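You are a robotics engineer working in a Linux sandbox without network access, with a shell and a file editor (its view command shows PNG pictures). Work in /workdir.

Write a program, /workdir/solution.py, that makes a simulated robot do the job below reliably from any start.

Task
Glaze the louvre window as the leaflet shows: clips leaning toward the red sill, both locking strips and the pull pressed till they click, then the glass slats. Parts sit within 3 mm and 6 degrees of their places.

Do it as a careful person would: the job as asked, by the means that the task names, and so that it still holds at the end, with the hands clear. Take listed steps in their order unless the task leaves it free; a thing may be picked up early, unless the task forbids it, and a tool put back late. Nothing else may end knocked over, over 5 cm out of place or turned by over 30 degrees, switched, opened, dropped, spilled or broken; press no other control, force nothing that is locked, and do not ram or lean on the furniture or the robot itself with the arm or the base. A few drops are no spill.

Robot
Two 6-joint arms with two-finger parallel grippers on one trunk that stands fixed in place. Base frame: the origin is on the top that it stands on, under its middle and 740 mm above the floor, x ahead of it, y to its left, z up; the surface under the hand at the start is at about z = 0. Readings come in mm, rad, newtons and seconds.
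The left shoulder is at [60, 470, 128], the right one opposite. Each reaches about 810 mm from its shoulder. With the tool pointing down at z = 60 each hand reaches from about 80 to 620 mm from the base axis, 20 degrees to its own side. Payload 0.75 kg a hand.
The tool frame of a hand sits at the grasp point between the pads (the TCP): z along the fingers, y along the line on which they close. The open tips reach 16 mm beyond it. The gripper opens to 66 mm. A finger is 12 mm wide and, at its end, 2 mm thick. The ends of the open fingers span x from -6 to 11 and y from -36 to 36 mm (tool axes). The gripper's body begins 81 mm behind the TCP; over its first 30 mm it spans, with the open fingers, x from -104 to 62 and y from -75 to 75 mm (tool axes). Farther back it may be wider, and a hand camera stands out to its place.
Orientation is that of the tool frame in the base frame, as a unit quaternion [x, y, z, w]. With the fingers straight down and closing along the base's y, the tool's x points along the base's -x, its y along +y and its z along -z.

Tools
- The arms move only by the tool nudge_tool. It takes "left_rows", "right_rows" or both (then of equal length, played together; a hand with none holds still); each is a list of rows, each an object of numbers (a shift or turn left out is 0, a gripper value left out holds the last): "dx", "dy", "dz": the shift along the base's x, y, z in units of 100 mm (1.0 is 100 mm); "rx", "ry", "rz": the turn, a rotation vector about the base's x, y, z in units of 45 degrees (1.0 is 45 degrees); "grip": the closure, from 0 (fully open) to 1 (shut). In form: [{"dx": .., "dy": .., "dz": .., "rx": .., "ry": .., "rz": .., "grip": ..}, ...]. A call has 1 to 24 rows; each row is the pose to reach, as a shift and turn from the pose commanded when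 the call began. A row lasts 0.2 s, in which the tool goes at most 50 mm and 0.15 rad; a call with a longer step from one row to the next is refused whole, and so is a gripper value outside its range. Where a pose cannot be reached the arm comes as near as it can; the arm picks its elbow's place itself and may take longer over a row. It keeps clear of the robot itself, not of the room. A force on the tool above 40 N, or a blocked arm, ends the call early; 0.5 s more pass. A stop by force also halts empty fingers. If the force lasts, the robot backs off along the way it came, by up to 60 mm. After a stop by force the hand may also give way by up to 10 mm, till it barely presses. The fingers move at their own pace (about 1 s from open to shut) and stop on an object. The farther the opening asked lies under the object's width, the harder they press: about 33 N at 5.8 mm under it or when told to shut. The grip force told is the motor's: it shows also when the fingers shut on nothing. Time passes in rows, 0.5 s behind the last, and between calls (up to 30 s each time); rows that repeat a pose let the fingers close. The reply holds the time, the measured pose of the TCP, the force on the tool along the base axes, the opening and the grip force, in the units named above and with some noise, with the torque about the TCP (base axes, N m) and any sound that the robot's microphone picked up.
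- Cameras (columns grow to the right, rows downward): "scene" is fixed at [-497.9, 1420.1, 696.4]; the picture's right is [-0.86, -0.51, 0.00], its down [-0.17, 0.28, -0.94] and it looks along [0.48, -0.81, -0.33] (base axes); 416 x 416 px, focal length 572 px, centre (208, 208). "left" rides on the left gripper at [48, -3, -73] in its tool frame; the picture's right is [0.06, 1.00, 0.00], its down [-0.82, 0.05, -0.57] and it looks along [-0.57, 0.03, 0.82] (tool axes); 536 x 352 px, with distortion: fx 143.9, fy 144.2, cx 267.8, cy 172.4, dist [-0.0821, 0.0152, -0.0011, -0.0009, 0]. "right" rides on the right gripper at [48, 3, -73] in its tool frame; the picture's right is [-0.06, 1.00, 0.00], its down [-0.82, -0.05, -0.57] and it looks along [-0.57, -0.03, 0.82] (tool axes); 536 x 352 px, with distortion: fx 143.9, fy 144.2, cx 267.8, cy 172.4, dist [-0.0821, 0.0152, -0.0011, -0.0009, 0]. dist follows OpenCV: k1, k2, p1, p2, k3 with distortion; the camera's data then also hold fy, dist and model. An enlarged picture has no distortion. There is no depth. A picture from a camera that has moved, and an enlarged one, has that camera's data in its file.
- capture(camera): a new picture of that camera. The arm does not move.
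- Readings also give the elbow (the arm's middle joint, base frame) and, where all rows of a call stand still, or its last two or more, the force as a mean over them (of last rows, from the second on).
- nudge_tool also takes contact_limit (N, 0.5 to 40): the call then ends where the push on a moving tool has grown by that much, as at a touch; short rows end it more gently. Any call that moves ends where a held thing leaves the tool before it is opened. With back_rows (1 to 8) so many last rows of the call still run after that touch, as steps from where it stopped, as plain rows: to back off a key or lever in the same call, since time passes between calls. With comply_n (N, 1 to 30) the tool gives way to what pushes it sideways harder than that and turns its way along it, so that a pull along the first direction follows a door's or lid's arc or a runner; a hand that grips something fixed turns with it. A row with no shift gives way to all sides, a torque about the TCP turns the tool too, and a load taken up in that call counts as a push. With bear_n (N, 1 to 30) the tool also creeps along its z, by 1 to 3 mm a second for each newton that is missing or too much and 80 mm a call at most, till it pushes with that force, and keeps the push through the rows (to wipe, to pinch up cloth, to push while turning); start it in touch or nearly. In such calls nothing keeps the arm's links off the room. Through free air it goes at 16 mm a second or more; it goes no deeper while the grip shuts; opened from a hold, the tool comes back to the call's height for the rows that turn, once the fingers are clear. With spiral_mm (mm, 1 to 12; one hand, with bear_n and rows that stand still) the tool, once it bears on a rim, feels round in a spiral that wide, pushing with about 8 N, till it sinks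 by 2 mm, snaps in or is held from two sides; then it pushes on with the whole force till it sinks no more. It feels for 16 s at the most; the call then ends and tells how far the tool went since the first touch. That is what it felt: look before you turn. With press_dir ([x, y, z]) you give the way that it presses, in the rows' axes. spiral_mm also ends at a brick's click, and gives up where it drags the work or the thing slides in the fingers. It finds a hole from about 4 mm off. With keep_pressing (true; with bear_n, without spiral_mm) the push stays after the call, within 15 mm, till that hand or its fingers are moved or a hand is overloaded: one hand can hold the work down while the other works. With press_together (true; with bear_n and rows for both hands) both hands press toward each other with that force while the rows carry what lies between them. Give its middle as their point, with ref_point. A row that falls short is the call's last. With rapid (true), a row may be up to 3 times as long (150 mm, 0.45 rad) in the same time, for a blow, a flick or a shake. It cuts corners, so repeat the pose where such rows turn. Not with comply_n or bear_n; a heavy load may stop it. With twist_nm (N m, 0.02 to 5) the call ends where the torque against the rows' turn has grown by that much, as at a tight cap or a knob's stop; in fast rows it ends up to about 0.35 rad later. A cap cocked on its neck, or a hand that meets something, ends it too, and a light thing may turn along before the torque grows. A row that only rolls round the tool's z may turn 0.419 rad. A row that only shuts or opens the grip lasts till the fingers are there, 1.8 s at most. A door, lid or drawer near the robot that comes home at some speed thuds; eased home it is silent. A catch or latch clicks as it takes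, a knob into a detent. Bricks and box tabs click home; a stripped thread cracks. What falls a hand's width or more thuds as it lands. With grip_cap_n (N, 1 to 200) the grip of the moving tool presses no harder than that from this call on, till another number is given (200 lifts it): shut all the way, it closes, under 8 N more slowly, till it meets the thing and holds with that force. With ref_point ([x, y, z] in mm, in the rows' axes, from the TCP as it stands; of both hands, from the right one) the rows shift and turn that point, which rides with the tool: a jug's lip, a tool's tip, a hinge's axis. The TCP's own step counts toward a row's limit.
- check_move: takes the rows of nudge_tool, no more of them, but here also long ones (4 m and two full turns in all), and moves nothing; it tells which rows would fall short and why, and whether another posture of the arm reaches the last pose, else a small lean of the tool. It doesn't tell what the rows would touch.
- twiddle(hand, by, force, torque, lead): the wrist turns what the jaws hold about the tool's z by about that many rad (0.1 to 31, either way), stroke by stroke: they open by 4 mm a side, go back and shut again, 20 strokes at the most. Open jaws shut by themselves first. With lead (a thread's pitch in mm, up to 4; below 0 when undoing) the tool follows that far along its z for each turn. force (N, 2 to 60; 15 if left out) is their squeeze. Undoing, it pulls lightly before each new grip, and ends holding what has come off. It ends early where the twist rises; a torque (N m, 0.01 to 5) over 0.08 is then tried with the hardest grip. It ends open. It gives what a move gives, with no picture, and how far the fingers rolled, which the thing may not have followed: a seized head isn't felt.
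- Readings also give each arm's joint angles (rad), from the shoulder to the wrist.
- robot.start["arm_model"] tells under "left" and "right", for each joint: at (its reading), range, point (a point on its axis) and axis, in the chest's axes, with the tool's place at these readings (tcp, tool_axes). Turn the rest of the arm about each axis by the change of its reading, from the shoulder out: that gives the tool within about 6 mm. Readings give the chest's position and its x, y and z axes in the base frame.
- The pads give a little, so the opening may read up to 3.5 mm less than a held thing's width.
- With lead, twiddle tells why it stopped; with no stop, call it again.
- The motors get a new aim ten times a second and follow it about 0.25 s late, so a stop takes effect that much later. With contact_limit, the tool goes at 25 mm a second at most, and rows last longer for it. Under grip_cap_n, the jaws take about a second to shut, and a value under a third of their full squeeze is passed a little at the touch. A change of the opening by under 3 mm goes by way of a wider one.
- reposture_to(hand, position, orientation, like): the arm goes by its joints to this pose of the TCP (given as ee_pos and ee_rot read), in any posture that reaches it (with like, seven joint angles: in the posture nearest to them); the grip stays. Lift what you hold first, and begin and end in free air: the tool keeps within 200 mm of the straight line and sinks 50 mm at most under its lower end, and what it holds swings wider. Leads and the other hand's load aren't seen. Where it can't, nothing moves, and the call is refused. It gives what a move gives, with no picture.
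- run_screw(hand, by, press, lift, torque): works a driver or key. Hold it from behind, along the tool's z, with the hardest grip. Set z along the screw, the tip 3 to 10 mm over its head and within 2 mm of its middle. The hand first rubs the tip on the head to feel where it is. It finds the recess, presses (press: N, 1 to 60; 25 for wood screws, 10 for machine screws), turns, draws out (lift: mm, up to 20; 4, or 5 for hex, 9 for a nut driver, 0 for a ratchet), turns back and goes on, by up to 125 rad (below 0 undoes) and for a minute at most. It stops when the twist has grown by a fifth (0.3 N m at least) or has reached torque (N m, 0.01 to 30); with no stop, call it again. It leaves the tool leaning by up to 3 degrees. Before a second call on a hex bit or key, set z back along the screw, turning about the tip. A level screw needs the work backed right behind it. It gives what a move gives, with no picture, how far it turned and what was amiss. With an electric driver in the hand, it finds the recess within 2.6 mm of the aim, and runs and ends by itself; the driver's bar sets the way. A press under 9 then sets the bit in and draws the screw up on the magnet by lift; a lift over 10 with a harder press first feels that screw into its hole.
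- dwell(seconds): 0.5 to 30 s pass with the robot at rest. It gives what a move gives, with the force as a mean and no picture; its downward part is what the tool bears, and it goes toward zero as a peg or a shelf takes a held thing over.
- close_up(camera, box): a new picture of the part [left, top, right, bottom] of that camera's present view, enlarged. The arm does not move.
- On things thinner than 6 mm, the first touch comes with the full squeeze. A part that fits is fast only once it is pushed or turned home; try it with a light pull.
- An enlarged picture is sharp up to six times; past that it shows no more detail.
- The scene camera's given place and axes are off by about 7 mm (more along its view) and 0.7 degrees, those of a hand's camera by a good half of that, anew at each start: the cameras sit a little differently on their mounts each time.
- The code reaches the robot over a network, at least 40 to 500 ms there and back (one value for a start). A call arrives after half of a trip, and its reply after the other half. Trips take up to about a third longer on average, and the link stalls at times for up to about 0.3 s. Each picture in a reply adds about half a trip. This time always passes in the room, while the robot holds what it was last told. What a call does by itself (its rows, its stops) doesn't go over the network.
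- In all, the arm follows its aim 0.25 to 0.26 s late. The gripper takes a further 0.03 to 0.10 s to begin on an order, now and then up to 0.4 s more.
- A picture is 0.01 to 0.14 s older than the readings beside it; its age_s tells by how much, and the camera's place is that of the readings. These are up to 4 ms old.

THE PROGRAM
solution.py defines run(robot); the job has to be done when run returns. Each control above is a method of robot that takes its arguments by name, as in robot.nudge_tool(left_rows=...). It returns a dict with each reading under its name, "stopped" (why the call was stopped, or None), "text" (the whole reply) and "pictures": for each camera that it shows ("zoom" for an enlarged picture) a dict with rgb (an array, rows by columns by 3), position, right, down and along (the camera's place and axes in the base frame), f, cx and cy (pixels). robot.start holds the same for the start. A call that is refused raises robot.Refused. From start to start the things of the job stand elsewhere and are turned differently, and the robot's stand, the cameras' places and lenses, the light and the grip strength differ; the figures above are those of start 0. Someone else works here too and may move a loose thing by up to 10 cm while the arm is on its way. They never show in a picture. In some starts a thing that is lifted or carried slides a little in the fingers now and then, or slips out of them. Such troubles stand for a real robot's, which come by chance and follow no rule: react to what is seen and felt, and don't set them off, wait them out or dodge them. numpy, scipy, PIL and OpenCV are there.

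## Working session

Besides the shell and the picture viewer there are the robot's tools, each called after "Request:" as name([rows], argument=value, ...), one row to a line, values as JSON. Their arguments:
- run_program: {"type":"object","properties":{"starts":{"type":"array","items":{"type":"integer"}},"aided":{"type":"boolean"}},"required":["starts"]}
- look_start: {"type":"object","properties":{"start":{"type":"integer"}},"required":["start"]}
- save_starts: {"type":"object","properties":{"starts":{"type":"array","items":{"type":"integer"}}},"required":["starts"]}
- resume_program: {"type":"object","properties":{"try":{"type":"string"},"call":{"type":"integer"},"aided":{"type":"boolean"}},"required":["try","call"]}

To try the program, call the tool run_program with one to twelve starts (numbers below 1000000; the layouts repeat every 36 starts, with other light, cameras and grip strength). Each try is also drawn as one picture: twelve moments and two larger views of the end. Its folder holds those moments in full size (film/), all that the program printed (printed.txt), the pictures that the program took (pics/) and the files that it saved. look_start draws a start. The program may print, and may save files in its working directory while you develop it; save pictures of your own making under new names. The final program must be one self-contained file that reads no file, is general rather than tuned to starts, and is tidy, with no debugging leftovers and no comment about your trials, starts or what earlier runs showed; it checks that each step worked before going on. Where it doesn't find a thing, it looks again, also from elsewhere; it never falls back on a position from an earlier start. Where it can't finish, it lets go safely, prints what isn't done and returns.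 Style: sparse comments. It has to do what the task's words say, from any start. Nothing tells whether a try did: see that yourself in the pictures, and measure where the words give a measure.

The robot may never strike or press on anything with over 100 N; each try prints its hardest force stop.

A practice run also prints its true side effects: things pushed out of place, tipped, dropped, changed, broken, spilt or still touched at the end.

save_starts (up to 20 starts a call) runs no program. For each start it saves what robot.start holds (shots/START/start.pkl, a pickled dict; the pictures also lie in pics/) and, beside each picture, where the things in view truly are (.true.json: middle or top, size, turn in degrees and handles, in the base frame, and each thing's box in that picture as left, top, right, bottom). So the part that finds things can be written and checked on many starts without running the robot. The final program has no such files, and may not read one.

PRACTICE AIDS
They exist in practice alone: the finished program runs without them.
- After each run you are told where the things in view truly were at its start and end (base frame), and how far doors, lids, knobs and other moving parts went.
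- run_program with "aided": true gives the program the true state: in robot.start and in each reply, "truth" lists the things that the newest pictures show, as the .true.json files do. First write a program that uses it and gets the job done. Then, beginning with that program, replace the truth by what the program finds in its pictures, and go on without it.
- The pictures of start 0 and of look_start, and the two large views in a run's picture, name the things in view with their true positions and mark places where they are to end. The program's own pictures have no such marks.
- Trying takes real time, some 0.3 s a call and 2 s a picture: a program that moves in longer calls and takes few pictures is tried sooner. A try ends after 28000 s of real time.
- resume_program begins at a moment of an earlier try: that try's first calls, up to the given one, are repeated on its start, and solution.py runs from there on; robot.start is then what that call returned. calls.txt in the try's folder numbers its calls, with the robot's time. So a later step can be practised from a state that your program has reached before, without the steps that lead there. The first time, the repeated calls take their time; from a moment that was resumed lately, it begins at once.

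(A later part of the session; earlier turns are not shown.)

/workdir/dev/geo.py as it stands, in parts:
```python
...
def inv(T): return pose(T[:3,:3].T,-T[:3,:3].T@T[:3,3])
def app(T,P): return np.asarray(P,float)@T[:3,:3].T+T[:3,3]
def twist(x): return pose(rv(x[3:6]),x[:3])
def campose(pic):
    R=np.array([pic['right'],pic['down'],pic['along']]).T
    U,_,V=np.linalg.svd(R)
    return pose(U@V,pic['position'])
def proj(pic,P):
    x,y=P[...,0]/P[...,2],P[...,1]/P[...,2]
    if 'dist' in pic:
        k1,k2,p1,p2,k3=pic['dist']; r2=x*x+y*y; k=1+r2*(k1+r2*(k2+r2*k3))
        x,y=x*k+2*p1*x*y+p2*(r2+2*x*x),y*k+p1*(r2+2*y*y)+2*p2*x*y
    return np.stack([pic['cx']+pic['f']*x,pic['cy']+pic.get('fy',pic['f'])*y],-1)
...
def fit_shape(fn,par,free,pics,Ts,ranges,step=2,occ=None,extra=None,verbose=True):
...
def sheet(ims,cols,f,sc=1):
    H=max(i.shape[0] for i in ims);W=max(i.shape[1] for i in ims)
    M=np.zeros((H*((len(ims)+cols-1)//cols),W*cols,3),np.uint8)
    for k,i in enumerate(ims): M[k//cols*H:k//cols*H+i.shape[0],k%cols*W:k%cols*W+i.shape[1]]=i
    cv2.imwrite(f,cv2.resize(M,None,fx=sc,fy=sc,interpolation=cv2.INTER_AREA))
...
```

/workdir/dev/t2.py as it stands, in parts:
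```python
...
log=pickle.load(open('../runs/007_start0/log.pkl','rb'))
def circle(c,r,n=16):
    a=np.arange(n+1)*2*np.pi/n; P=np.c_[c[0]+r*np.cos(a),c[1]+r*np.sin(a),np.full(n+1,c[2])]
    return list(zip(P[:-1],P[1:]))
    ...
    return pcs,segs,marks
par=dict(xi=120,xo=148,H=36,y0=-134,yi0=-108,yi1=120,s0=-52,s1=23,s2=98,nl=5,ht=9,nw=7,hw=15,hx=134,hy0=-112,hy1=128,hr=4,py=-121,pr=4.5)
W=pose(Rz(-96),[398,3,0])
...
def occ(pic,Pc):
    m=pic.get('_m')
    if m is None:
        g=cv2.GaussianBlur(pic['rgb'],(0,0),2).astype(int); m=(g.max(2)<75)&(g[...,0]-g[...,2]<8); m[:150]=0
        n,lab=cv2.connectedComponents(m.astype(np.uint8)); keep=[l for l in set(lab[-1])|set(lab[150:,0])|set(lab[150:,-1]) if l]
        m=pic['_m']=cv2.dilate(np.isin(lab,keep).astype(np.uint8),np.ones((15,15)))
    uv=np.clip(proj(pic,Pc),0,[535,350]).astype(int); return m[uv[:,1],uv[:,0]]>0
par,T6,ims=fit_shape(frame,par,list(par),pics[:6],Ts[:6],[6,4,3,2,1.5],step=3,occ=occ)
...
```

```bash
cd /workdir; cat > dev/base1.py <<'E'
import numpy as np, cv2, time, pickle
from scipy.spatial.transform import Rotation as Rot
np.set_printoptions(precision=2, suppress=True, linewidth=170)
def unit(v):
    v=np.asarray(v,float); return v/np.linalg.norm(v)
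def rv(v): return Rot.from_rotvec(v).as_matrix()
def logR(R): return Rot.from_matrix(R).as_rotvec()
DOWN=np.diag([-1.,1,-1])
def Rz(d): return rv([0,0,np.radians(d)])
def Ry(d): return rv([0,np.radians(d),0])
def Rx(d): return rv([np.radians(d),0,0])
def pose(R=np.eye(3),p=(0,0,0)):
    T=np.eye(4);T[:3,:3]=R;T[:3,3]=p;return T
LO=np.array([-3.054,-1.815,.035,-3.054,-1.832,-3.054]);HI=np.array([3.054,1.221,3.106,3.054,2.199,3.054])
OFFS=[(0,0,0),(0,0,0),(59.55,0,300),(0,0,200),(0,0,100),(0,0,0)]
AX=[2,1,1,2,1,2]
def fk(sg,q):
    T=pose(p=[60,470*sg,128])
    for o,a,v in zip(OFFS,AX,q): T=T@pose(rv(np.eye(3)[a]*v),o)
    return T@pose(p=[0,0,199.8])
def ik(sg,T):
    w=T[:3,3]-199.8*T[:3,2]-[60,470*sg,128]
    q1=np.arctan2(w[1],w[0]); r=np.hypot(w[0],w[1]); d=np.linalg.norm(w); a=np.hypot(59.55,300); b=300; o=np.arctan2(59.55,300)
    c=(d*d-a*a-b*b)/(2*a*b)
    if abs(c)>1: return None
    e=np.arccos(c); q2=np.arctan2(r,w[2])-np.arctan2(b*np.sin(e),a+b*c)-o; q3=e+o
    M=(rv([0,0,q1])@rv([0,q2+q3,0])).T@T[:3,:3]
    q=np.array([q1,q2,q3,np.arctan2(M[1,2],M[0,2]),np.arccos(M[2,2]),np.arctan2(M[2,1],-M[2,0])])
    return q if (q>LO+.05).all() and (q<HI-.05).all() and e>.25 else None
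class Hand:
    def __init__(s,robot,name,st):
        s.robot,s.name,s.st=robot,name,st; s.sg=1 if name=='left' else -1
        s.cmd=pose(DOWN,s.T[:3,3])
    @property
    def T(s): return pose(Rot.from_quat(s.st['r'][s.name+'_ee_rot']).as_matrix(),s.st['r'][s.name+'_ee_pos'])
    @property
    def q(s): return np.array(s.st['r'][s.name+'_joint angles'])[[0,1,3,4,5,6]]*[-s.sg,1,1,-s.sg,1,-s.sg]
    def play(s,Ts,grip=None,**kw):
        for i in range(0,len(Ts),24):
            rows=[]
            for T in Ts[i:i+24]:
                row=dict(zip(('dx','dy','dz'),map(float,(T[:3,3]-s.cmd[:3,3])/100)));row.update(zip(('rx','ry','rz'),map(float,logR(T[:3,:3]@s.cmd[:3,:3].T)/(np.pi/4))))
                if grip is not None: row['grip']=grip
                rows.append(row)
            s.st['r']=s.robot.nudge_tool(**{s.name+'_rows':rows},**kw); s.cmd=T
            if s.st['r']['stopped']: print('stopped',s.st['r']['stopped']);break
        return s.st['r']
    def jgo(s,T,hold=0):
        q0,q1=ik(s.sg,s.cmd),ik(s.sg,T)
        for n in range(1,200):
            Ts=[fk(s.sg,q0+(q1-q0)*i/n) for i in range(n+1)]
            if all(np.linalg.norm(a[:3,3]-b[:3,3])<45 and np.linalg.norm(logR(a[:3,:3]@b[:3,:3].T))<.14 for a,b in zip(Ts,Ts[1:])): break
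        return s.play(Ts[1:]+[T]*hold)
    def sync(s,T):
        s.st['r']=s.robot.reposture_to(hand=s.name,position=list(map(float,T[:3,3])),orientation=list(map(float,Rot.from_matrix(T[:3,:3]).as_quat()))); s.cmd=T
        return s.st['r']
def slim(r): return {k:v for k,v in r.items() if k not in('truth','pictures')}
E
cat dev/base1.py - > solution.py <<'E'
def run(robot):
    st={'r':robot.start}
    L,Rr=Hand(robot,'left',st),Hand(robot,'right',st)
    log=[];steps=[]
    fr=[t for t in robot.start['truth'] if 'frame' in t['name']][0]
    C=np.array(fr['centre']);rng=np.random.default_rng(1)
    r=Rr.sync(pose(DOWN,[300,-400,200])); print(r['text'][-200:], Rr.T[:3,3])
    r=L.sync(pose(DOWN,[300,400,200])); print(L.T[:3,3])
    print(robot.check_move(left_rows=[{'dx':.5},{'dx':5.}]))
    for h in (L,Rr):
        Ts=[]
        while len(Ts)<16:
            lean=rv(np.r_[rng.normal(size=2)*.4,0])
            R=lean@Rz(rng.uniform(-170,170))@DOWN
            p=np.r_[C[:2]+rng.uniform(-220,220,2),rng.uniform(110,220)]
            T=pose(R,p); q=ik(h.sg,T)
            if q is None or R[2,2]>-.75 or p[0]>470 or p[0]<200 or q[4]<.5 or abs(q[3])>1.3 or abs(q[5])>2.7 or (p[1]>170 and p[2]<160): continue
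            cam=p+R@[48,0,-73]; ax=R@unit([-.15,0,.9])
            if unit(C-cam)@ax<.85 or cam[2]<170 or cam[0]>500: continue
            Ts.append((q[5],T))
        for _,T in sorted(Ts,key=lambda t:t[0]):
            h.jgo(T); r0=slim(st['r']); st['r']=robot.dwell(seconds=.5)
            r=robot.capture(camera=h.name)
            log.append((h.name,T,r0,slim(st['r']),r['pictures'][h.name]))
        T0=pose(Ry(-10)@DOWN,[380,100*h.sg,150])
        h.jgo(T0)
        if h is L:
          for ax in range(3):
            for d in (0,2,4,6,8,10,12,10,8,6,4,2,0,-2,-4):
                T=T0.copy();T[ax,3]+=d; h.play([T]); steps.append((h.name,T,slim(st['r'])))
        h.jgo(pose(DOWN,[300,400*h.sg,200]))
    pickle.dump((log,steps,fr,slim(robot.start)),open('log.pkl','wb'))
E
```

```text
(no output)
```

Request:
run_program(starts=[0,9,18], aided=true)

```text
start 0: the program ran to its end; ended at 156 s after 148 calls; force stops 0; side effects: none; picture: runs/008_start0/film.png
truly, at the start (base frame, mm): louvre window frame middle [398.0, 3.0, 20.0], turned -96.0 degrees; slat clip middle [101.0, -136.0, 11.0], turned 156.0 degrees; slat clip middle [365.0, -355.0, 16.0], turned -100.0 degrees; slat clip middle [540.0, -361.0, 11.0], turned 109.0 degrees; slat clip middle [153.0, -221.0, 11.0], turned -42.0 degrees; slat clip middle [263.0, -300.0, 13.0], turned -90.0 degrees; slat clip middle [610.0, -281.0, 11.0], turned 90.0 degrees; glass slat middle [255.0, 315.0, 51.0], turned -90.0 degrees; glass slat middle [315.0, 315.0, 51.0], turned -90.0 degrees; glass slat middle [375.0, 315.0, 51.0], turned -90.0 degrees; locking strip middle [355.0, -208.0, 16.0], turned -90.0 degrees; locking strip middle [503.0, -496.0, 10.0], turned -92.0 degrees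; brass pull middle [355.0, -257.0, 18.0], turned 30.0 degrees; leaflet middle [671.0, 47.0, 133.0], turned -90.0 degrees
truly, at the end (base frame, mm): louvre window frame middle [398.0, 3.0, 20.0], turned -96.0 degrees; slat clip middle [101.0, -136.0, 11.0], turned 156.0 degrees; slat clip middle [365.0, -355.0, 16.0], turned -100.0 degrees; slat clip middle [540.0, -361.0, 11.0], turned 109.0 degrees; slat clip middle [153.0, -221.0, 11.0], turned -42.0 degrees; slat clip middle [263.0, -300.0, 13.0], turned -90.0 degrees; slat clip middle [610.0, -281.0, 11.0], turned 90.0 degrees; glass slat middle [255.0, 315.0, 51.0], turned -90.0 degrees; glass slat middle [315.0, 315.0, 51.0], turned -90.0 degrees; glass slat middle [375.0, 315.0, 51.0], turned -90.0 degrees; locking strip middle [355.0, -208.0, 16.0], turned -90.0 degrees; locking strip middle [503.0, -496.0, 10.0], turned -92.0 degrees; brass pull middle [355.0, -257.0, 18.0], turned 30.0 degrees
nt angles: [0.29, -0.337, 0.0, 2.023, -0.003, 1.475, 0.288]
right_elbow: [19.0, -482.0, 430.9]
chest position: [-0.1, 0.1, 128.0]
chest axes: [[1.0, -0.0001, 0.0], [0.0001, 1.0, 0.0], [0.0, 0.0, 1.0]] [ 300.9 -399.   196.3]
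[299.9 397.5 195.7]
{'stopped': None, 'text': 'left hand would fall short: row 2 (row 2: the arm is stretched; short by 202.0 mm and 0.0 rad; no clear posture reaches the last pose from here)', 'left hand would fall short': 'row 2 (row 2: the arm is stretched; short by 202.0 mm and 0.0 rad; no clear posture reaches the last pose from here)', 'truth': [{'name': 'louvre window frame', 'centre': [398.0, 3.0, 20.0], 'size': [312.0, 292.0, 40.0], 'yaw': -96.0, 'tilt': 0, 'foot_top_z': [0.0, 40.0]}, {'name': 'slat clip', 'centre': [101.0, -136.0, 11.0], 'size': [29.0, 48.0, 70.0], 'yaw': 156.0, 'tilt': 66, 'foot_top_z': [-26.0, 47.0]}, {'name': 'slat clip', 'centre': [365.0, -355.0, 16.0], 'size': [29.0, 48.0, 70.0], 'yaw': -100.0, 'tilt': 64, 'foot_top_z': [-24.0, 57.0]}, {'name': 'slat clip', 'centre': [540.0, -361.0, 11.0], 'size': [29.0, 48.0, 70.0], 'yaw': 109.0, 'tilt': 66, 'foot_top_z': [-26.0, 47.0]}, {'name': 'slat clip', 'centre': [153.0, -221.0, 11.0], 'size': [29.0, 48.0, 70.0], 'yaw': -42.0, 'tilt': 66, 'foot_top_z': [-26.0, 47.0]}, {'name': 'slat clip', 'centre': [263.0, -300.0, 13.0], 'size': [29.0, 48.0, 70.0], 'yaw': -90.0, 'tilt': 64, 'foot_top_z': [-27.0, 54.0]}, {'name': 'slat clip', 'centre': [610.0, -281.0, 11.0], 'size': [29.0, 48.0, 70.0], 'yaw': 90.0, 'tilt': 66, 'foot_top_z': [-26.0, 47.0]}, {'name': 'glass slat', 'centre': [255.0, 315.0, 51.0], 'size': [232.0, 5.0, 90.0], 'yaw': -90.0, 'tilt': 0, 'foot_top_z': [6.0, 96.0]}, {'name': 'glass slat', 'centre': [315.0, 315.0, 51.0], 'size': [232.0, 5.0, 90.0], 'yaw': -90.0, 'tilt': 0, 'foot_top_z': [6.0, 96.0]}, {'name': 'glass slat', 'centre': [375.0, 315.0, 51.0], 'size': [232.0, 5.0, 90.0], 'yaw': -90.0, 'tilt': 0, 'foot_top_z': [6.0, 96.0]}, {'name': 'locking strip', 'centre': [355.0, -208.0, 16.0], 'size':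 [21.0, 276.0, 20.0], 'yaw': -90.0, 'tilt': 0, 'foot_top_z': [6.0, 26.0]}, {'name': 'locking strip', 'centre': [503.0, -496.0, 10.0], 'size': [21.0, 276.0, 20.0], 'yaw': -92.0, 'tilt': 0, 'foot_top_z': [0.0, 20.0]}, {'name': 'brass pull', 'centre': [355.0, -257.0, 18.0], 'size': [26.0, 26.0, 35.0], 'yaw': 30.0, 'tilt': 0, 'foot_top_z': [0.0, 35.0]}], 'pictures': {}}

start 9: the program ran to its end; ended at 174 s after 150 calls; force stops 0; side effects: none; picture: runs/008_start9/film.png
truly, at the start (base frame, mm): louvre window frame middle [262.0, 99.0, 20.0], turned -178.0 degrees; slat clip middle [584.0, -230.0, 11.0], turned 102.0 degrees; slat clip middle [534.0, -284.0, 11.0], turned -94.0 degrees; slat clip middle [107.0, -177.0, 11.0], turned -88.0 degrees; slat clip middle [288.0, -205.0, 25.0], turned -178.0 degrees; slat clip middle [276.0, -387.0, 13.0], turned 17.0 degrees; slat clip middle [66.0, -224.0, 13.0], turned -137.0 degrees; glass slat middle [255.0, 415.0, 51.0], turned -90.0 degrees; glass slat middle [315.0, 415.0, 51.0], turned -90.0 degrees; glass slat middle [375.0, 415.0, 51.0], turned -90.0 degrees; locking strip middle [355.0, -108.0, 16.0], turned -90.0 degrees; locking strip middle [355.0, -162.0, 16.0], turned -90.0 degrees; brass pull middle [398.0, -380.0, 18.0], turned -55.0 degrees; leaflet middle [579.0, 179.0, 133.0], turned -97.0 degrees
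truly, at the end (base frame, mm): louvre window frame middle [262.0, 99.0, 20.0], turned -178.0 degrees; slat clip middle [584.0, -230.0, 11.0], turned 102.0 degrees; slat clip middle [534.0, -284.0, 11.0], turned -94.0 degrees; slat clip middle [107.0, -177.0, 11.0], turned -88.0 degrees; slat clip middle [288.0, -205.0, 25.0], turned -178.0 degrees; slat clip middle [276.0, -387.0, 13.0], turned 17.0 degrees; slat clip middle [66.0, -224.0, 13.0], turned -137.0 degrees; glass slat middle [255.0, 415.0, 51.0], turned -90.0 degrees; glass slat middle [315.0, 415.0, 51.0], turned -90.0 degrees; glass slat middle [375.0, 415.0, 51.0], turned -90.0 degrees; locking strip middle [355.0, -108.0, 16.0], turned -90.0 degrees; locking strip middle [355.0, -162.0, 16.0], turned -90.0 degrees; brass pull middle [398.0, -380.0, 18.0], turned -55.0 degrees; leaflet middle [579.0, 179.0, 133.0], turned -97.0 degrees
2.026, 0.0, 1.473, 0.286]
right_elbow: [17.9, -482.9, 431.3]
chest position: [0.0, -0.1, 128.0]
chest axes: [[1.0, 0.0, 0.0], [0.0, 1.0, 0.0], [0.0, 0.0, 1.0]] [ 299.8 -398.4  196.8]
[300.8 399.1 196.2]
{'stopped': None, 'text': 'left hand would fall short: row 2 (row 2: the arm is stretched; short by 202.0 mm and 0.0 rad; no clear posture reaches the last pose from here)', 'left hand would fall short': 'row 2 (row 2: the arm is stretched; short by 202.0 mm and 0.0 rad; no clear posture reaches the last pose from here)', 'truth': [{'name': 'louvre window frame', 'centre': [262.0, 99.0, 20.0], 'size': [312.0, 292.0, 40.0], 'yaw': -178.0, 'tilt': 0, 'foot_top_z': [0.0, 40.0]}, {'name': 'slat clip', 'centre': [584.0, -230.0, 11.0], 'size': [29.0, 48.0, 70.0], 'yaw': 102.0, 'tilt': 66, 'foot_top_z': [-26.0, 47.0]}, {'name': 'slat clip', 'centre': [534.0, -284.0, 11.0], 'size':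 [29.0, 48.0, 70.0], 'yaw': -94.0, 'tilt': 66, 'foot_top_z': [-26.0, 47.0]}, {'name': 'slat clip', 'centre': [107.0, -177.0, 11.0], 'size': [29.0, 48.0, 70.0], 'yaw': -88.0, 'tilt': 66, 'foot_top_z': [-26.0, 47.0]}, {'name': 'slat clip', 'centre': [288.0, -205.0, 25.0], 'size': [29.0, 48.0, 70.0], 'yaw': -178.0, 'tilt': 44, 'foot_top_z': [-18.0, 67.0]}, {'name': 'slat clip', 'centre': [276.0, -387.0, 13.0], 'size': [29.0, 48.0, 70.0], 'yaw': 17.0, 'tilt': 64, 'foot_top_z': [-27.0, 54.0]}, {'name': 'slat clip', 'centre': [66.0, -224.0, 13.0], 'size': [29.0, 48.0, 70.0], 'yaw': -137.0, 'tilt': 64, 'foot_top_z': [-27.0, 54.0]}, {'name': 'glass slat', 'centre': [255.0, 415.0, 51.0], 'size': [232.0, 5.0, 90.0], 'yaw': -90.0, 'tilt': 0, 'foot_top_z': [6.0, 96.0]}, {'name': 'glass slat', 'centre': [315.0, 415.0, 51.0], 'size': [232.0, 5.0, 90.0], 'yaw': -90.0, 'tilt': 0, 'foot_top_z': [6.0, 96.0]}, {'name': 'glass slat', 'centre': [375.0, 415.0, 51.0], 'size': [232.0, 5.0, 90.0], 'yaw': -90.0, 'tilt': 0, 'foot_top_z': [6.0, 96.0]}, {'name': 'locking strip', 'centre': [355.0, -108.0, 16.0], 'size': [21.0, 276.0, 20.0], 'yaw': -90.0, 'tilt': 0, 'foot_top_z': [6.0, 26.0]}, {'name': 'locking strip', 'centre': [355.0, -162.0, 16.0], 'size': [21.0, 276.0, 20.0], 'yaw': -90.0, 'tilt': 0, 'foot_top_z': [6.0, 26.0]}, {'name': 'brass pull', 'centre': [398.0, -380.0, 18.0], 'size': [26.0, 26.0, 35.0], 'yaw': -55.0, 'tilt': 0, 'foot_top_z': [0.0, 35.0]}, {'name': 'leaflet', 'centre': [579.0, 179.0, 133.0], 'size': [420.0, 193.0, 265.0], 'yaw': -97.0, 'tilt': 0, 'foot_top_z': [0.0, 265.0]}], 'pictures': {}}

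start 18: the program ran to its end; ended at 179 s after 150 calls; force stops 0; side effects: none; picture: runs/008_start18/film.png
truly, at the start (base frame, mm): louvre window frame middle [264.0, 139.0, 20.0], turned 5.0 degrees; slat clip middle [64.0, -162.0, 11.0], turned -120.0 degrees; slat clip middle [567.0, -190.0, 11.0], turned 103.0 degrees; slat clip middle [166.0, -353.0, 11.0], turned -95.0 degrees; slat clip middle [418.0, -302.0, 11.0], turned -23.0 degrees; slat clip middle [140.0, -283.0, 12.0], turned 129.0 degrees; slat clip middle [347.0, -314.0, 13.0], turned 75.0 degrees; glass slat middle [205.0, 465.0, 51.0], turned -90.0 degrees; glass slat middle [265.0, 465.0, 51.0], turned -90.0 degrees; glass slat middle [325.0, 465.0, 51.0], turned -90.0 degrees; locking strip middle [305.0, -58.0, 16.0], turned -90.0 degrees; locking strip middle [305.0, -112.0, 16.0], turned -90.0 degrees; brass pull middle [508.0, -109.0, 18.0], turned 71.0 degrees; leaflet middle [624.0, 221.0, 133.0], turned -96.0 degrees
truly, at the end (base frame, mm): louvre window frame middle [264.0, 139.0, 20.0], turned 5.0 degrees; slat clip middle [64.0, -162.0, 11.0], turned -120.0 degrees; slat clip middle [166.0, -353.0, 11.0], turned -95.0 degrees; slat clip middle [418.0, -302.0, 11.0], turned -23.0 degrees; slat clip middle [140.0, -283.0, 12.0], turned 129.0 degrees; slat clip middle [347.0, -314.0, 13.0], turned 75.0 degrees; glass slat middle [205.0, 465.0, 51.0], turned -90.0 degrees; glass slat middle [265.0, 465.0, 51.0], turned -90.0 degrees; glass slat middle [325.0, 465.0, 51.0], turned -90.0 degrees; locking strip middle [305.0, -58.0, 16.0], turned -90.0 degrees; locking strip middle [305.0, -112.0, 16.0], turned -90.0 degrees; brass pull middle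 [508.0, -109.0, 18.0], turned 71.0 degrees; leaflet middle [624.0, 221.0, 133.0], turned -96.0 degrees
 -0.002, 1.475, 0.293]
right_elbow: [19.0, -482.0, 431.0]
chest position: [-0.1, -0.1, 128.1]
chest axes: [[1.0, -0.0001, 0.0], [0.0001, 1.0, 0.0], [0.0, 0.0, 1.0]] [ 300.2 -397.9  195.9]
[300.1 399.8 196.2]
{'stopped': None, 'text': 'left hand would fall short: row 2 (row 2: the arm is stretched; short by 202.0 mm and 0.0 rad; no clear posture reaches the last pose from here)', 'left hand would fall short': 'row 2 (row 2: the arm is stretched; short by 202.0 mm and 0.0 rad; no clear posture reaches the last pose from here)', 'truth': [{'name': 'louvre window frame', 'centre': [264.0, 139.0, 20.0], 'size': [312.0, 292.0, 40.0], 'yaw': 5.0, 'tilt': 0, 'foot_top_z': [0.0, 40.0]}, {'name': 'slat clip', 'centre': [64.0, -162.0, 11.0], 'size': [29.0, 48.0, 70.0], 'yaw': -120.0, 'tilt': 66, 'foot_top_z': [-26.0, 47.0]}, {'name': 'slat clip', 'centre': [567.0, -190.0, 11.0], 'size': [29.0, 48.0, 70.0], 'yaw': 103.0, 'tilt': 66, 'foot_top_z': [-26.0, 47.0]}, {'name': 'slat clip', 'centre': [166.0, -353.0, 11.0], 'size': [29.0, 48.0, 70.0], 'yaw': -95.0, 'tilt': 66, 'foot_top_z': [-26.0, 47.0]}, {'name': 'slat clip', 'centre': [418.0, -302.0, 11.0], 'size': [29.0, 48.0, 70.0], 'yaw': -23.0, 'tilt': 66, 'foot_top_z': [-26.0, 47.0]}, {'name': 'slat clip', 'centre': [140.0, -283.0, 12.0], 'size': [29.0, 48.0, 70.0], 'yaw': 129.0, 'tilt': 63, 'foot_top_z': [-25.0, 49.0]}, {'name': 'slat clip', 'centre': [347.0, -314.0, 13.0], 'size': [29.0, 48.0, 70.0], 'yaw': 75.0, 'tilt': 64, 'foot_top_z': [-27.0, 54.0]}, {'name': 'glass slat', 'centre': [205.0, 465.0, 51.0], 'size': [232.0, 5.0, 90.0], 'yaw': -90.0, 'tilt': 0, 'foot_top_z': [6.0, 96.0]}, {'name': 'glass slat', 'centre': [265.0,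 465.0, 51.0], 'size': [232.0, 5.0, 90.0], 'yaw': -90.0, 'tilt': 0, 'foot_top_z': [6.0, 96.0]}, {'name': 'glass slat', 'centre': [325.0, 465.0, 51.0], 'size': [232.0, 5.0, 90.0], 'yaw': -90.0, 'tilt': 0, 'foot_top_z': [6.0, 96.0]}, {'name': 'locking strip', 'centre': [305.0, -58.0, 16.0], 'size': [21.0, 276.0, 20.0], 'yaw': -90.0, 'tilt': 0, 'foot_top_z': [6.0, 26.0]}, {'name': 'locking strip', 'centre': [305.0, -112.0, 16.0], 'size': [21.0, 276.0, 20.0], 'yaw': -90.0, 'tilt': 0, 'foot_top_z': [6.0, 26.0]}, {'name': 'brass pull', 'centre': [508.0, -109.0, 18.0], 'size': [26.0, 26.0, 35.0], 'yaw': 71.0, 'tilt': 0, 'foot_top_z': [0.0, 35.0]}, {'name': 'leaflet', 'centre': [624.0, 221.0, 133.0], 'size': [420.0, 193.0, 265.0], 'yaw': -96.0, 'tilt': 0, 'foot_top_z': [0.0, 265.0]}], 'pictures': {}}
```

```bash
cd /workdir; ls -ld --time-style=full-iso runs/*/log.pkl runs/*/calls.txt runs/*/solution.py | tail -9 | cut -c30-
```

```text
2939 1970-01-01 00:00:00.000000000 +0000 runs/008_start0/calls.txt
2199 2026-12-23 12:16:20.088479008 +0000 runs/008_start0/log.pkl
4646 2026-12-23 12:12:53.215468493 +0000 runs/008_start0/solution.py
2998 1970-01-01 00:00:00.000000000 +0000 runs/008_start18/calls.txt
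2262 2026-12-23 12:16:39.732478125 +0000 runs/008_start18/log.pkl
4646 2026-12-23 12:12:53.298921588 +0000 runs/008_start18/solution.py
2994 1970-01-01 00:00:00.000000000 +0000 runs/008_start9/calls.txt
1928 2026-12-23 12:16:34.784478348 +0000 runs/008_start9/log.pkl
4646 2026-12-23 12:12:48.921059754 +0000 runs/008_start9/solution.py
```

```bash
cd /workdir/dev; cat > t4.py <<'E'
from geo import *
from base1 import ik,fk
np.set_printoptions(precision=1)
def Q(n,r):
    sg=1 if n=='left' else -1
    return np.array(r[n+'_joint angles'])[[0,1,3,4,5,6]]*[-sg,1,1,-sg,1,-sg]
log,steps,fr,st=pickle.load(open('../runs/008_start0/log.pkl','rb'))
pq=None
for n,T,r0,r1,p in log[:20]:
    sg=1 if n=='left' else -1
    qc=ik(sg,T); 
    print(n[0],np.round(qc,2),'dir',np.sign(qc-pq).astype(int) if pq is not None else '','err mrad',(Q(n,r1)-qc)*1000,'pos',np.array(r1[n+'_ee_pos'])-T[:3,3],'creep',np.array(r1[n+'_ee_pos'])-r0[n+'_ee_pos'],'F',r1[n+'_force'])
    pq=qc
for n,T,r in steps:
    print(T[:3,3],r[n+'_ee_pos'],(Q(n,r)-ik(1,T))*1000,r[n+'_force'])
E
python3 t4.py
```

```text
l [-0.9  0.4  1.1  0.1  1.2 -2.6] dir  err mrad [ 4.4 14.3  9.1 -3.6  5.6 13.2] pos [  0.2   2.5 -11. ] creep [ 0.5 -0.5  0. ] F [-6.9, 9.1, -2.4]
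l [-1.1  0.4  1.1 -0.1  1.3 -2.6] dir [-1 -1 -1 -1  1  1] err mrad [ 5.2 25.7 14.  -1.  -3.1 -4.9] pos [  2.4   1.2 -18.4] creep [-0.1 -0.1  0.3] F [-3.6, 4.5, -4.6]
l [-1.2  0.2  1.7  0.5  1.2 -2. ] dir [-1 -1  1  1 -1  1] err mrad [  8.7  30.1  -1.  -11.6   0.5   0.5] pos [  1.2   1.5 -13. ] creep [-0.2  0.7 -0.3] F [3.9, -9.5, -0.6]
l [-0.8 -0.   2.  -0.6  0.7 -1.4] dir [ 1 -1  1 -1 -1  1] err mrad [-2.7 25.2  0.6  2.1  2.8  0.9] pos [ -1.3  -0.  -10.4] creep [ 0.  -0.2  0.1] F [6.9, -7.9, 0.0]
l [-1.3  0.1  1.6  0.3  1.  -1.1] dir [-1  1 -1  1  1  1] err mrad [ 6.   7.6 13.2 -8.2  3.3 -0.9] pos [ 0.6  4.1 -9.3] creep [ 0.  -0.2  0.2] F [-2.6, 7.9, -3.2]
l [-0.8  0.6  0.8 -0.4  1.7 -0.9] dir [ 1  1 -1 -1  1  1] err mrad [-2.4 12.1 16.2  6.3 -3.3 -4.3] pos [ -0.7  -0.1 -11.5] creep [-1.  -0.9  0. ] F [-13.4, 13.7, -7.4]
l [-1.1  0.8  0.8  0.2  1.6 -0.8] dir [-1  1  1  1 -1  1] err mrad [ 2.3  7.7  4.  -7.5  5.2 -2.2] pos [-1.   1.5 -5.4] creep [ 0.6  0.5 -0.4] F [-0.9, 0.3, 3.6]
l [-0.6  0.1  2.  -0.5  0.7 -0.2] dir [ 1 -1  1 -1 -1  1] err mrad [ 0.6 25.1 -0.8  0.4  7.   3.5] pos [ -1.1   1.1 -11.3] creep [-1.3  0.9 -0.7] F [9.1, -7.1, -0.2]
l [-1.   0.7  0.7  0.2  1.9 -0.2] dir [-1  1 -1  1  1  1] err mrad [  3.    1.3  32.1  -3.2 -10.7  -8.2] pos [ -0.5   2.  -10.3] creep [0.4 0.  0.1] F [-10.6, 15.9, -6.3]
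l [-1.4  0.6  1.1  0.6  1.2  0.1] dir [-1 -1  1  1 -1  1] err mrad [  3.1  44.7 -14.6 -12.7  10.1   7.1] pos [ -0.1  -0.  -21.6] creep [ 0.2  0.1 -0.4] F [2.5, -17.3, -0.9]
l [-1.  -0.2  2.   0.1  0.8  0.4] dir [ 1 -1  1 -1 -1  1] err mrad [-1.6 17.8  4.8  7.8  2.2 -9.2] pos [ 0.1  0.9 -9.5] creep [-0.9  0.6 -0.6] F [3.8, -7.9, 0.8]
l [-1.2  0.5  1.1  0.4  1.5  0.5] dir [-1  1 -1  1  1  1] err mrad [ 2.7  3.4 26.6 -8.1 -7.5 -7.3] pos [ -1.6   3.7 -10.7] creep [ 0.9 -0.4  0.5] F [-5.6, 13.6, -3.0]
l [-1.4 -0.2  2.2  0.7  0.9  0.8] dir [-1 -1  1  1 -1  1] err mrad [ 5.6 18.2 -1.8 -7.1  3.2  4.1] pos [ 1.   0.9 -6.4] creep [-0.6  1.7 -0.8] F [2.1, -8.1, 0.0]
l [-1.2  0.8  0.5  0.1  1.8  0.9] dir [ 1  1 -1 -1  1  1] err mrad [ -1.4  33.7 -28.6  -0.3  21.9   0.2] pos [ -1.   -0.6 -10.4] creep [ 0.2 -0.2  0.3] F [-8.5, 17.8, -4.7]
l [-0.7 -0.3  2.1 -0.4  0.9  1.9] dir [ 1 -1  1 -1 -1  1] err mrad [-1.  20.6  1.   8.6  3.1 -5.3] pos [ 0.3  0.5 -8.3] creep [-0.9  0.5 -0.8] F [5.8, -5.5, 1.7]
l [-0.7  0.5  1.  -0.2  1.6  2.2] dir [-1  1 -1  1  1  1] err mrad [ 5.9 19.1  2.4  4.7  4.2 -6.1] pos [  2.5   2.3 -10.1] creep [ 0.3 -0.5 -0.1] F [-11.9, 10.4, -5.2]
r [ 0.6  0.1  1.6  0.3  0.8 -2.5] dir [ 1 -1  1  1 -1 -1] err mrad [-4.9  4.  24.2  0.3 -0.4  4.1] pos [ -2.5  -4.4 -11.9] creep [0.2 0.4 0.3] F [-7.9, -6.0, -3.0]
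r [ 1.5  0.4  1.2 -0.6  1.1 -2.2] dir [ 1  1 -1 -1  1  1] err mrad [ 4.4  9.7 14.2  6.5  4.4 -6.3] pos [ -3.7  -2.7 -11.6] creep [1.1 0.4 0.2] F [-0.6, -12.8, -2.7]
r [ 0.7  0.1  1.5  0.   1.1 -1.3] dir [-1 -1  1  1  1  1] err mrad [ 2.8 28.4 -0.9 -3.9  2.3 -7.6] pos [  1.2   1.6 -13.3] creep [-0.5  0.3  0.1] F [9.6, 8.4, 3.5]
r [ 0.9  0.6  0.9  0.3  1.5 -1.2] dir [ 1  1 -1  1  1  1] err mrad [ -2.    3.2  28.7  -1.9  -1.2 -11.9] pos [ -1.1  -3.9 -10.9] creep [-0.1  0.7  0.6] F [-7.9, -11.9, -3.9]
[380. 100. 150.] [380.8, 102.2, 132.9] [ 4.9 30.   9.2 -0.5 -3.8  1.3] [10.6, -11.2, 1.2]
[382. 100. 150.] [380.7, 102.3, 132.9] [ 1.5 25.6 16.2 -0.1 -5.8 -2.5] [0.7, -1.1, -2.7]
[384. 100. 150.] [380.9, 102.0, 133.5] [-1.8 21.1 21.3  0.3 -5.9 -6.2] [-3.5, 5.6, -3.9]
[386. 100. 150.] [382.0, 100.9, 136.2] [ -5.2  16.5  20.4   0.8  -6.  -10. ] [-7.2, 7.7, -2.5]
[388. 100. 150.] [383.6, 100.2, 139.0] [-7.5 12.  18.7  1.2 -5.2 -8.7] [-8.8, 9.2, -3.8]
[390. 100. 150.] [385.2, 100.7, 139.8] [-6.8  7.4 21.   1.6 -3.4 -9.4] [-10.1, 9.2, -3.6]
[392. 100. 150.] [387.0, 100.5, 139.8] [-8.1  7.7 21.3  2.1 -4.7 -9.1] [-9.2, 11.0, -3.9]
[390. 100. 150.] [387.2, 100.5, 139.8] [-4.8 14.4 12.   1.6 -2.4 -5.4] [0.7, -1.5, 2.1]
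[388. 100. 150.] [387.2, 100.4, 139.4] [-1.5 19.   6.7  1.2 -1.2 -1.7] [5.1, -6.3, 3.0]
[386. 100. 150.] [386.5, 101.3, 137.0] [ 1.8 23.5  7.4  0.8 -3.   2. ] [6.7, -8.0, 3.1]
[384. 100. 150.] [385.4, 101.6, 135.6] [ 5.2 28.1  4.3 -2.7 -0.9  5.8] [8.2, -8.9, 1.2]
[382. 100. 150.] [383.9, 102.3, 133.4] [ 6.5 30.6  4.2 -3.1 -0.8  5.5] [9.4, -11.0, 2.3]
[380. 100. 150.] [381.9, 101.4, 133.7] [ 5.9 33.  -0.8 -3.5  1.2  6.3] [9.9, -11.6, 0.9]
[378. 100. 150.] [379.8, 101.8, 133.2] [ 6.3 34.5  0.3 -4.   2.2  7.1] [9.4, -11.0, 0.5]
[376. 100. 150.] [378.4, 101.6, 133.3] [ 7.7 34.8  0.4 -4.4  0.2  6.9] [10.6, -11.2, 0.6]
[380. 100. 150.] [377.8, 101.7, 132.8] [-1.1 24.  18.2 -3.5 -5.8 -0.7] [1.4, -1.5, -2.3]
[380. 102. 150.] [377.8, 101.7, 132.9] [-3.7 29.8  9.2 -3.4 -2.2 -2.9] [5.1, -6.8, -0.4]
[380. 104. 150.] [377.4, 102.0, 133.7] [-6.3 32.5  1.3 -3.2  1.4 -5.1] [8.4, -12.2, 0.3]
[380. 106. 150.] [377.2, 104.4, 133.7] [-5.  31.1  5.5 -3.  -0.2 -3.3] [7.9, -12.6, 1.9]
[380. 108. 150.] [377.2, 106.4, 133.4] [-5.7 31.8  4.8 -2.8  0.3 -4.6] [8.4, -12.2, 2.1]
[380. 110. 150.] [377.2, 108.5, 133.2] [-5.4 31.3  5.1 -2.7 -0.3 -4.8] [8.0, -12.7, 1.6]
[380. 112. 150.] [377.4, 110.5, 134.6] [-4.1 29.9  3.6 -2.5  1.1 -4.1] [7.9, -11.7, 0.9]
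[380. 110. 150.] [377.3, 110.6, 134.6] [-1.4 24.3 12.1 -2.7 -2.3 -1.8] [2.8, -3.3, -2.7]
[380. 108. 150.] [377.5, 111.1, 135.1] [ 1.3 18.8 18.8 -2.8 -1.7  0.4] [-3.6, 4.5, -4.1]
[380. 106. 150.] [378.4, 109.9, 137.2] [ 4.  13.1 20.5 -3.  -3.2  2.7] [-5.0, 8.6, -3.1]
[380. 104. 150.] [378.9, 108.9, 139.8] [ 6.7  7.5 21.3 -3.2 -3.6  4.9] [-6.7, 9.6, -2.9]
[380. 102. 150.] [379.1, 107.2, 140.8] [ 5.3  5.8 21.2 -3.4 -2.2  6.1] [-7.9, 11.5, -2.1]
[380. 100. 150.] [379.2, 104.7, 140.5] [ 5.9  7.  19.2 -3.5 -1.8  6.3] [-7.1, 10.1, -2.7]
[380.  98. 150.] [379.2, 102.1, 140.9] [ 5.5  8.3 15.3 -3.7  1.6  6.4] [-7.2, 10.0, -2.7]
[380.  96. 150.] [380.1, 101.0, 140.5] [ 8.1  7.4 17.4 -3.9 -2.1  7.6] [-7.6, 10.3, -3.0]
[380. 100. 150.] [380.1, 100.8, 140.6] [ 2.9 19.  -0.8 -3.5  5.2  3.3] [2.9, -3.8, 1.9]
[380. 100. 152.] [380.0, 100.9, 140.6] [ 2.9 19.9  4.6 -3.3 -0.9  2.4] [3.7, -4.5, 0.7]
[380. 100. 154.] [379.2, 101.5, 140.4] [ 2.9 20.7 10.  -3.2 -0.1  1.5] [2.5, -1.7, -1.4]
[380. 100. 156.] [378.6, 102.5, 140.8] [ 0.9 21.5 15.5 -3.   0.7  0.6] [-3.9, 4.8, -5.5]
[380. 100. 158.] [378.2, 102.9, 141.6] [ 0.9 22.2 17.1 -2.8 -2.5 -0.3] [-2.7, 5.1, -4.7]
[380. 100. 160.] [378.3, 102.7, 143.5] [ 0.9 22.9 17.7 -2.6 -1.8 -1.2] [-2.8, 3.7, -5.9]
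[380. 100. 162.] [378.2, 102.9, 145.1] [ 0.9 23.5 18.4 -2.4 -1.1 -2.1] [-2.8, 3.8, -5.4]
[380. 100. 160.] [378.3, 102.7, 145.3] [ 0.9 22.9 12.7 -2.6  5.2 -1.2] [0.6, 0.1, -2.4]
[380. 100. 158.] [379.5, 101.3, 145.3] [ 0.9 22.2  7.1 -2.8  3.5 -0.3] [3.0, -4.1, 0.4]
[380. 100. 156.] [379.9, 100.5, 145.2] [ 0.9 21.5  1.5 -3.   2.7  0.6] [6.6, -7.0, 3.9]
[380. 100. 154.] [379.9, 100.5, 143.4] [ 0.9 20.7  3.  -3.2  1.9  1.5] [5.6, -6.3, 2.8]
[380. 100. 152.] [379.6, 100.7, 142.1] [ 0.9 19.9  0.6 -3.3  2.1  2.4] [5.0, -6.8, 2.9]
[380. 100. 150.] [379.6, 100.4, 140.5] [ 0.9 19.   0.2 -3.5  3.2  3.3] [5.2, -5.1, 3.1]
[380. 100. 148.] [379.9, 100.2, 139.9] [ 0.9 18.1 -1.1 -3.7  4.4  4.2] [3.2, -3.2, 1.7]
[380. 100. 146.] [379.9, 100.2, 137.9] [ 0.9 17.2 -1.4 -4.   3.5  5.1] [4.5, -4.9, 3.5]
```

```bash
cd /workdir/dev; cat > t5.py <<'E'
from geo import *
import re
src=open('t2.py').read(); exec(src[src.index('def circle'):src.index('par=dict')]); exec(src[src.index('def occ'):src.index('par,T6')])
par=dict(xi=120.5,xo=148,H=38,y0=-134,yi0=-112,yi1=122,s0=-54,s1=21,s2=96,nl=5,ht=8,nw=6.5,hw=14.5,hx=134.5,hy0=-115,hy1=126,hr=3.2,py=-123.5,pr=4.2)
# coarse: maximise contrast of the bluish top against the wood
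g=np.mgrid[-155:156:4.,-150:151:4.].reshape(2,-1).T
top=(abs(g[:,0])<147)&(g[:,1]>-133)&(g[:,1]<145)&~((abs(g[:,0])<122)&(g[:,1]>-113)&(g[:,1]<123))
G=np.c_[g[top],np.full(top.sum(),38)]
from scipy.optimize import minimize
from scipy.ndimage import map_coordinates
def coarse(pic,T):
    im=cv2.GaussianBlur(pic['rgb'].astype(np.float32),(0,0),1)+5
    m=((im[...,2]/im[...,0]>.97)&(im[...,1]>85)&(im[...,1]/im[...,2]<1.02)&(im[...,1]<235)).astype(np.float32)
    Pc=app(T,G); uv=proj(pic,Pc); k=(Pc[:,2]>20)&~occ(pic,Pc)&(uv>5).all(1)&(uv<[530,346]).all(1)&(np.linalg.norm(Pc[:,:2],axis=1)<2*Pc[:,2])
    x=np.zeros(6)
    for sg in (8,4,2):
        b=cv2.GaussianBlur(m,(0,0),sg)
        f=lambda x:-map_coordinates(b,proj(pic,app(twist(x*[1,1,1,.005,.005,.005])@T,G[k])).T[::-1],order=1,mode='nearest').mean()+(x[:3]**2).sum()*(1e-3 if sg>3 else 2e-4)
        x=minimize(f,x,method='Powell',options=dict(xtol=.1,ftol=1e-3)).x
    return twist(x*[1,1,1,.005,.005,.005])@T
out=[]
for s in (0,9,18):
    log,steps,fr,st=pickle.load(open(f'../runs/008_start{s}/log.pkl','rb'))
    W=pose(Rz(fr['yaw']),fr['centre'][:2]+[0])
    pics=[l[4] for l in log]; Ts=[];ims=[]
    for p in pics:
        T=coarse(p,inv(campose(p))@W)
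        _,(T,),(im,)=fit_shape(frame,par,[],[p],[T],[5,3,2],step=4,occ=occ,verbose=False); Ts.append(T);ims.append(im)
        p.pop('_g');
    sheet(ims,6,f'../v/a{s}.png',.28)
    out.append((log,fr,Ts))
pickle.dump(out,open('cal.pkl','wb'))
E
export OMP_NUM_THREADS=1; time python3 t5.py
```

```text
real	0m32.776s
user	0m32.348s
sys	0m0.584s
```

View /workdir/v/a9.png

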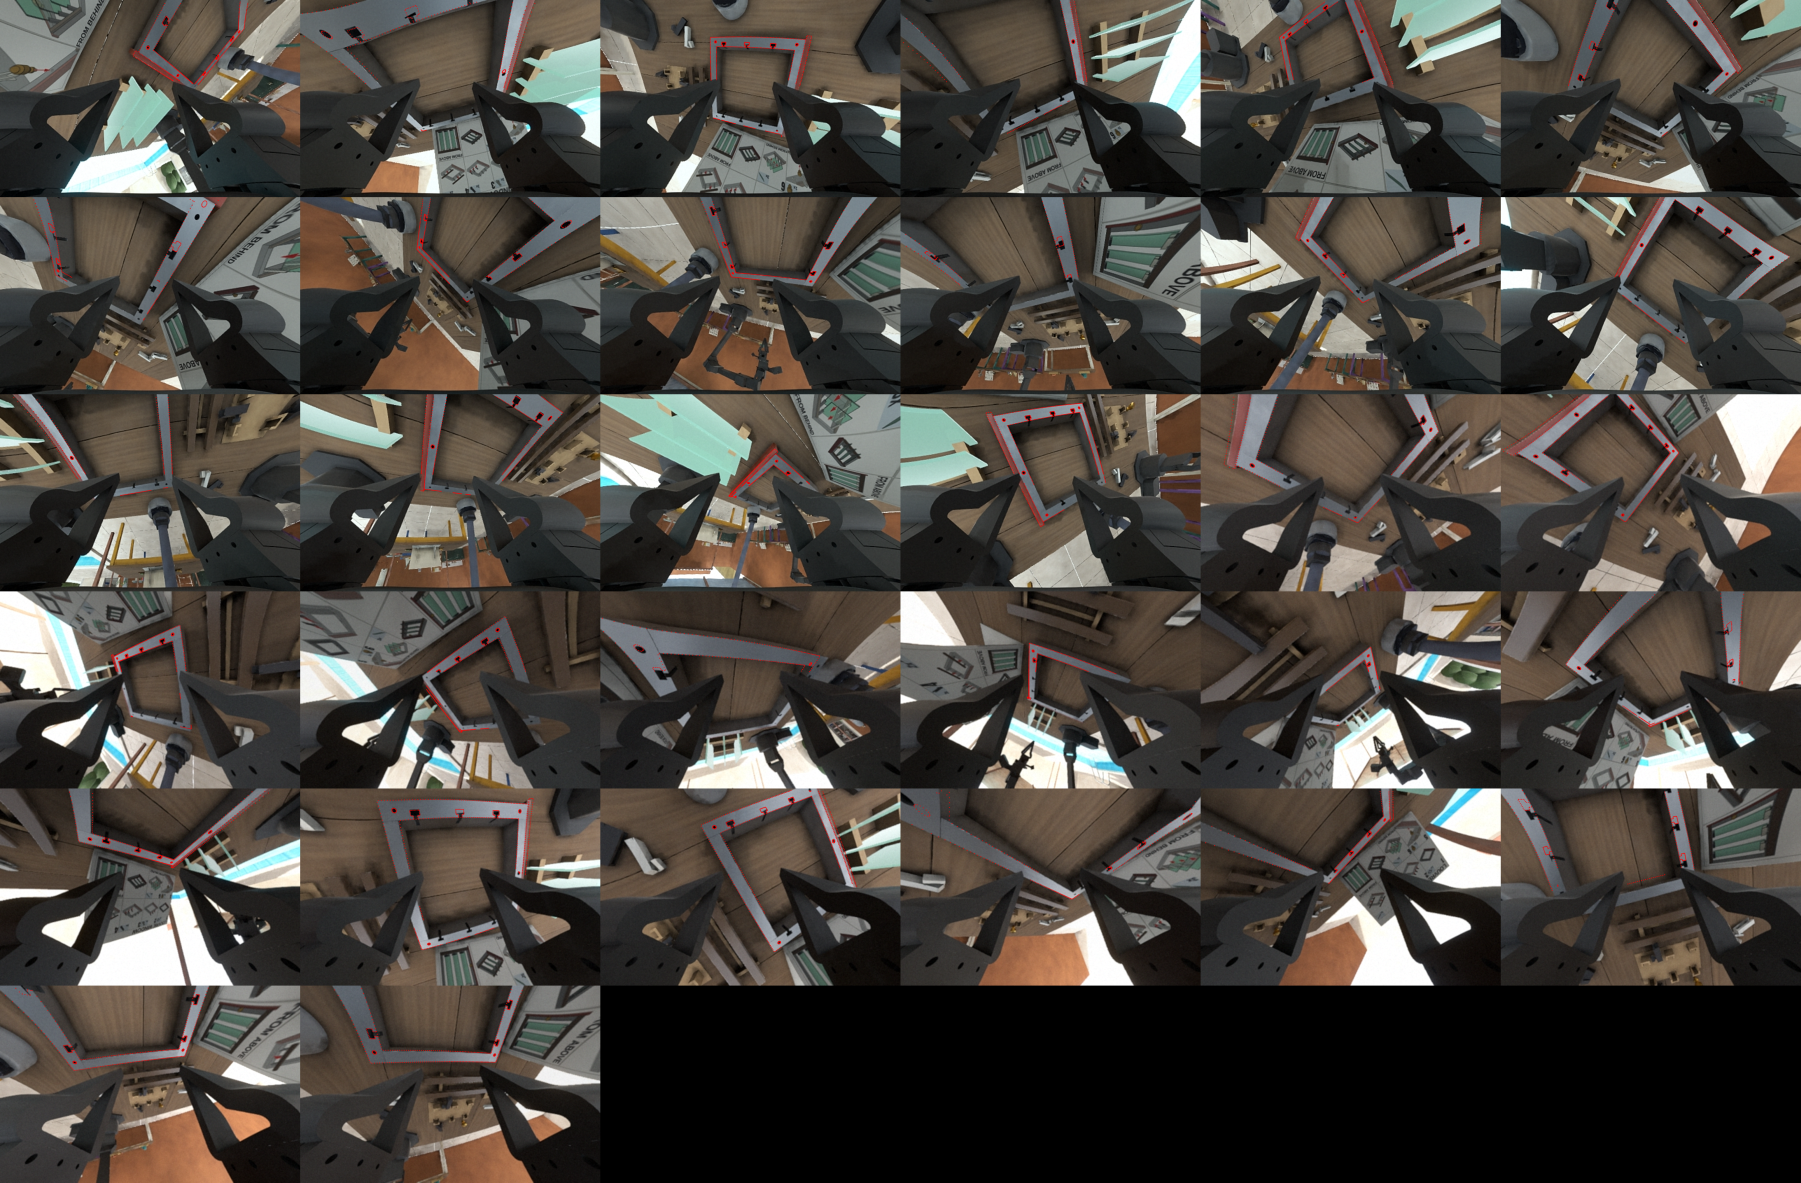

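```bash
cd /workdir; cat dev/base1.py - > solution.py <<'E'
def run(robot):
    st={'r':robot.start}
    L,Rr=Hand(robot,'left',st),Hand(robot,'right',st)
    log=[]
    def shot(n,box=None,cmd=None):
        r=robot.close_up(camera=n,box=box) if box else robot.capture(camera=n)
        log.append((n,slim(st['r']),list(r['pictures'].values())[0]))
    Rr.sync(pose(DOWN,[300,-400,200])); L.sync(pose(DOWN,[300,300,250]))
    Rr.jgo(pose(Ry(-55)@DOWN,[560,-520,300]))
    for g in (0,.4,.75,1):
        Rr.play([Rr.cmd]*5,grip=g); print(g,st['r']['right_gripper_width'],st['r']['right_gripper_force'])
        shot('right'); shot('right',[180,110,356,226])
    Rr.play([Rr.cmd]*5,grip=.7)
    P=np.array([330,0,200.])
    TR=pose(Rx(45)@Rz(0)@DOWN,P)
    Rr.jgo(TR)
    for R,d in ((Rx(-45)@Rz(-90)@DOWN,90),(Rx(-10)@Ry(-30)@Rz(-30)@DOWN,110),(Rx(-60)@Rz(-90)@DOWN,60)):
        T=pose(R,P+R@[-10,0,-d]+[0,0,20])
        if ik(1,T) is None: print('no');continue
        L.jgo(T); shot('left',[130,60,406,242])
    shot('scene',[100,60,300,260])
    R=Rx(-45)@Rz(-90)@DOWN
    for d in (60,40,30,20,10,0):
        T=pose(R,P+R@[0,0,-d]+[0,0,0]); L.jgo(T) if d==60 else L.play([T])
        print(d,L.T[:3,3]-T[:3,3],st['r']['left_force'],st['r']['text'].split('chest axes')[-1][54:])
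    shot('left',[130,60,406,242]);shot('right',[130,60,406,242]);shot('scene',[150,110,270,230])
    pickle.dump(log,open('log.pkl','wb'))
E
```

```text
(no output)
```

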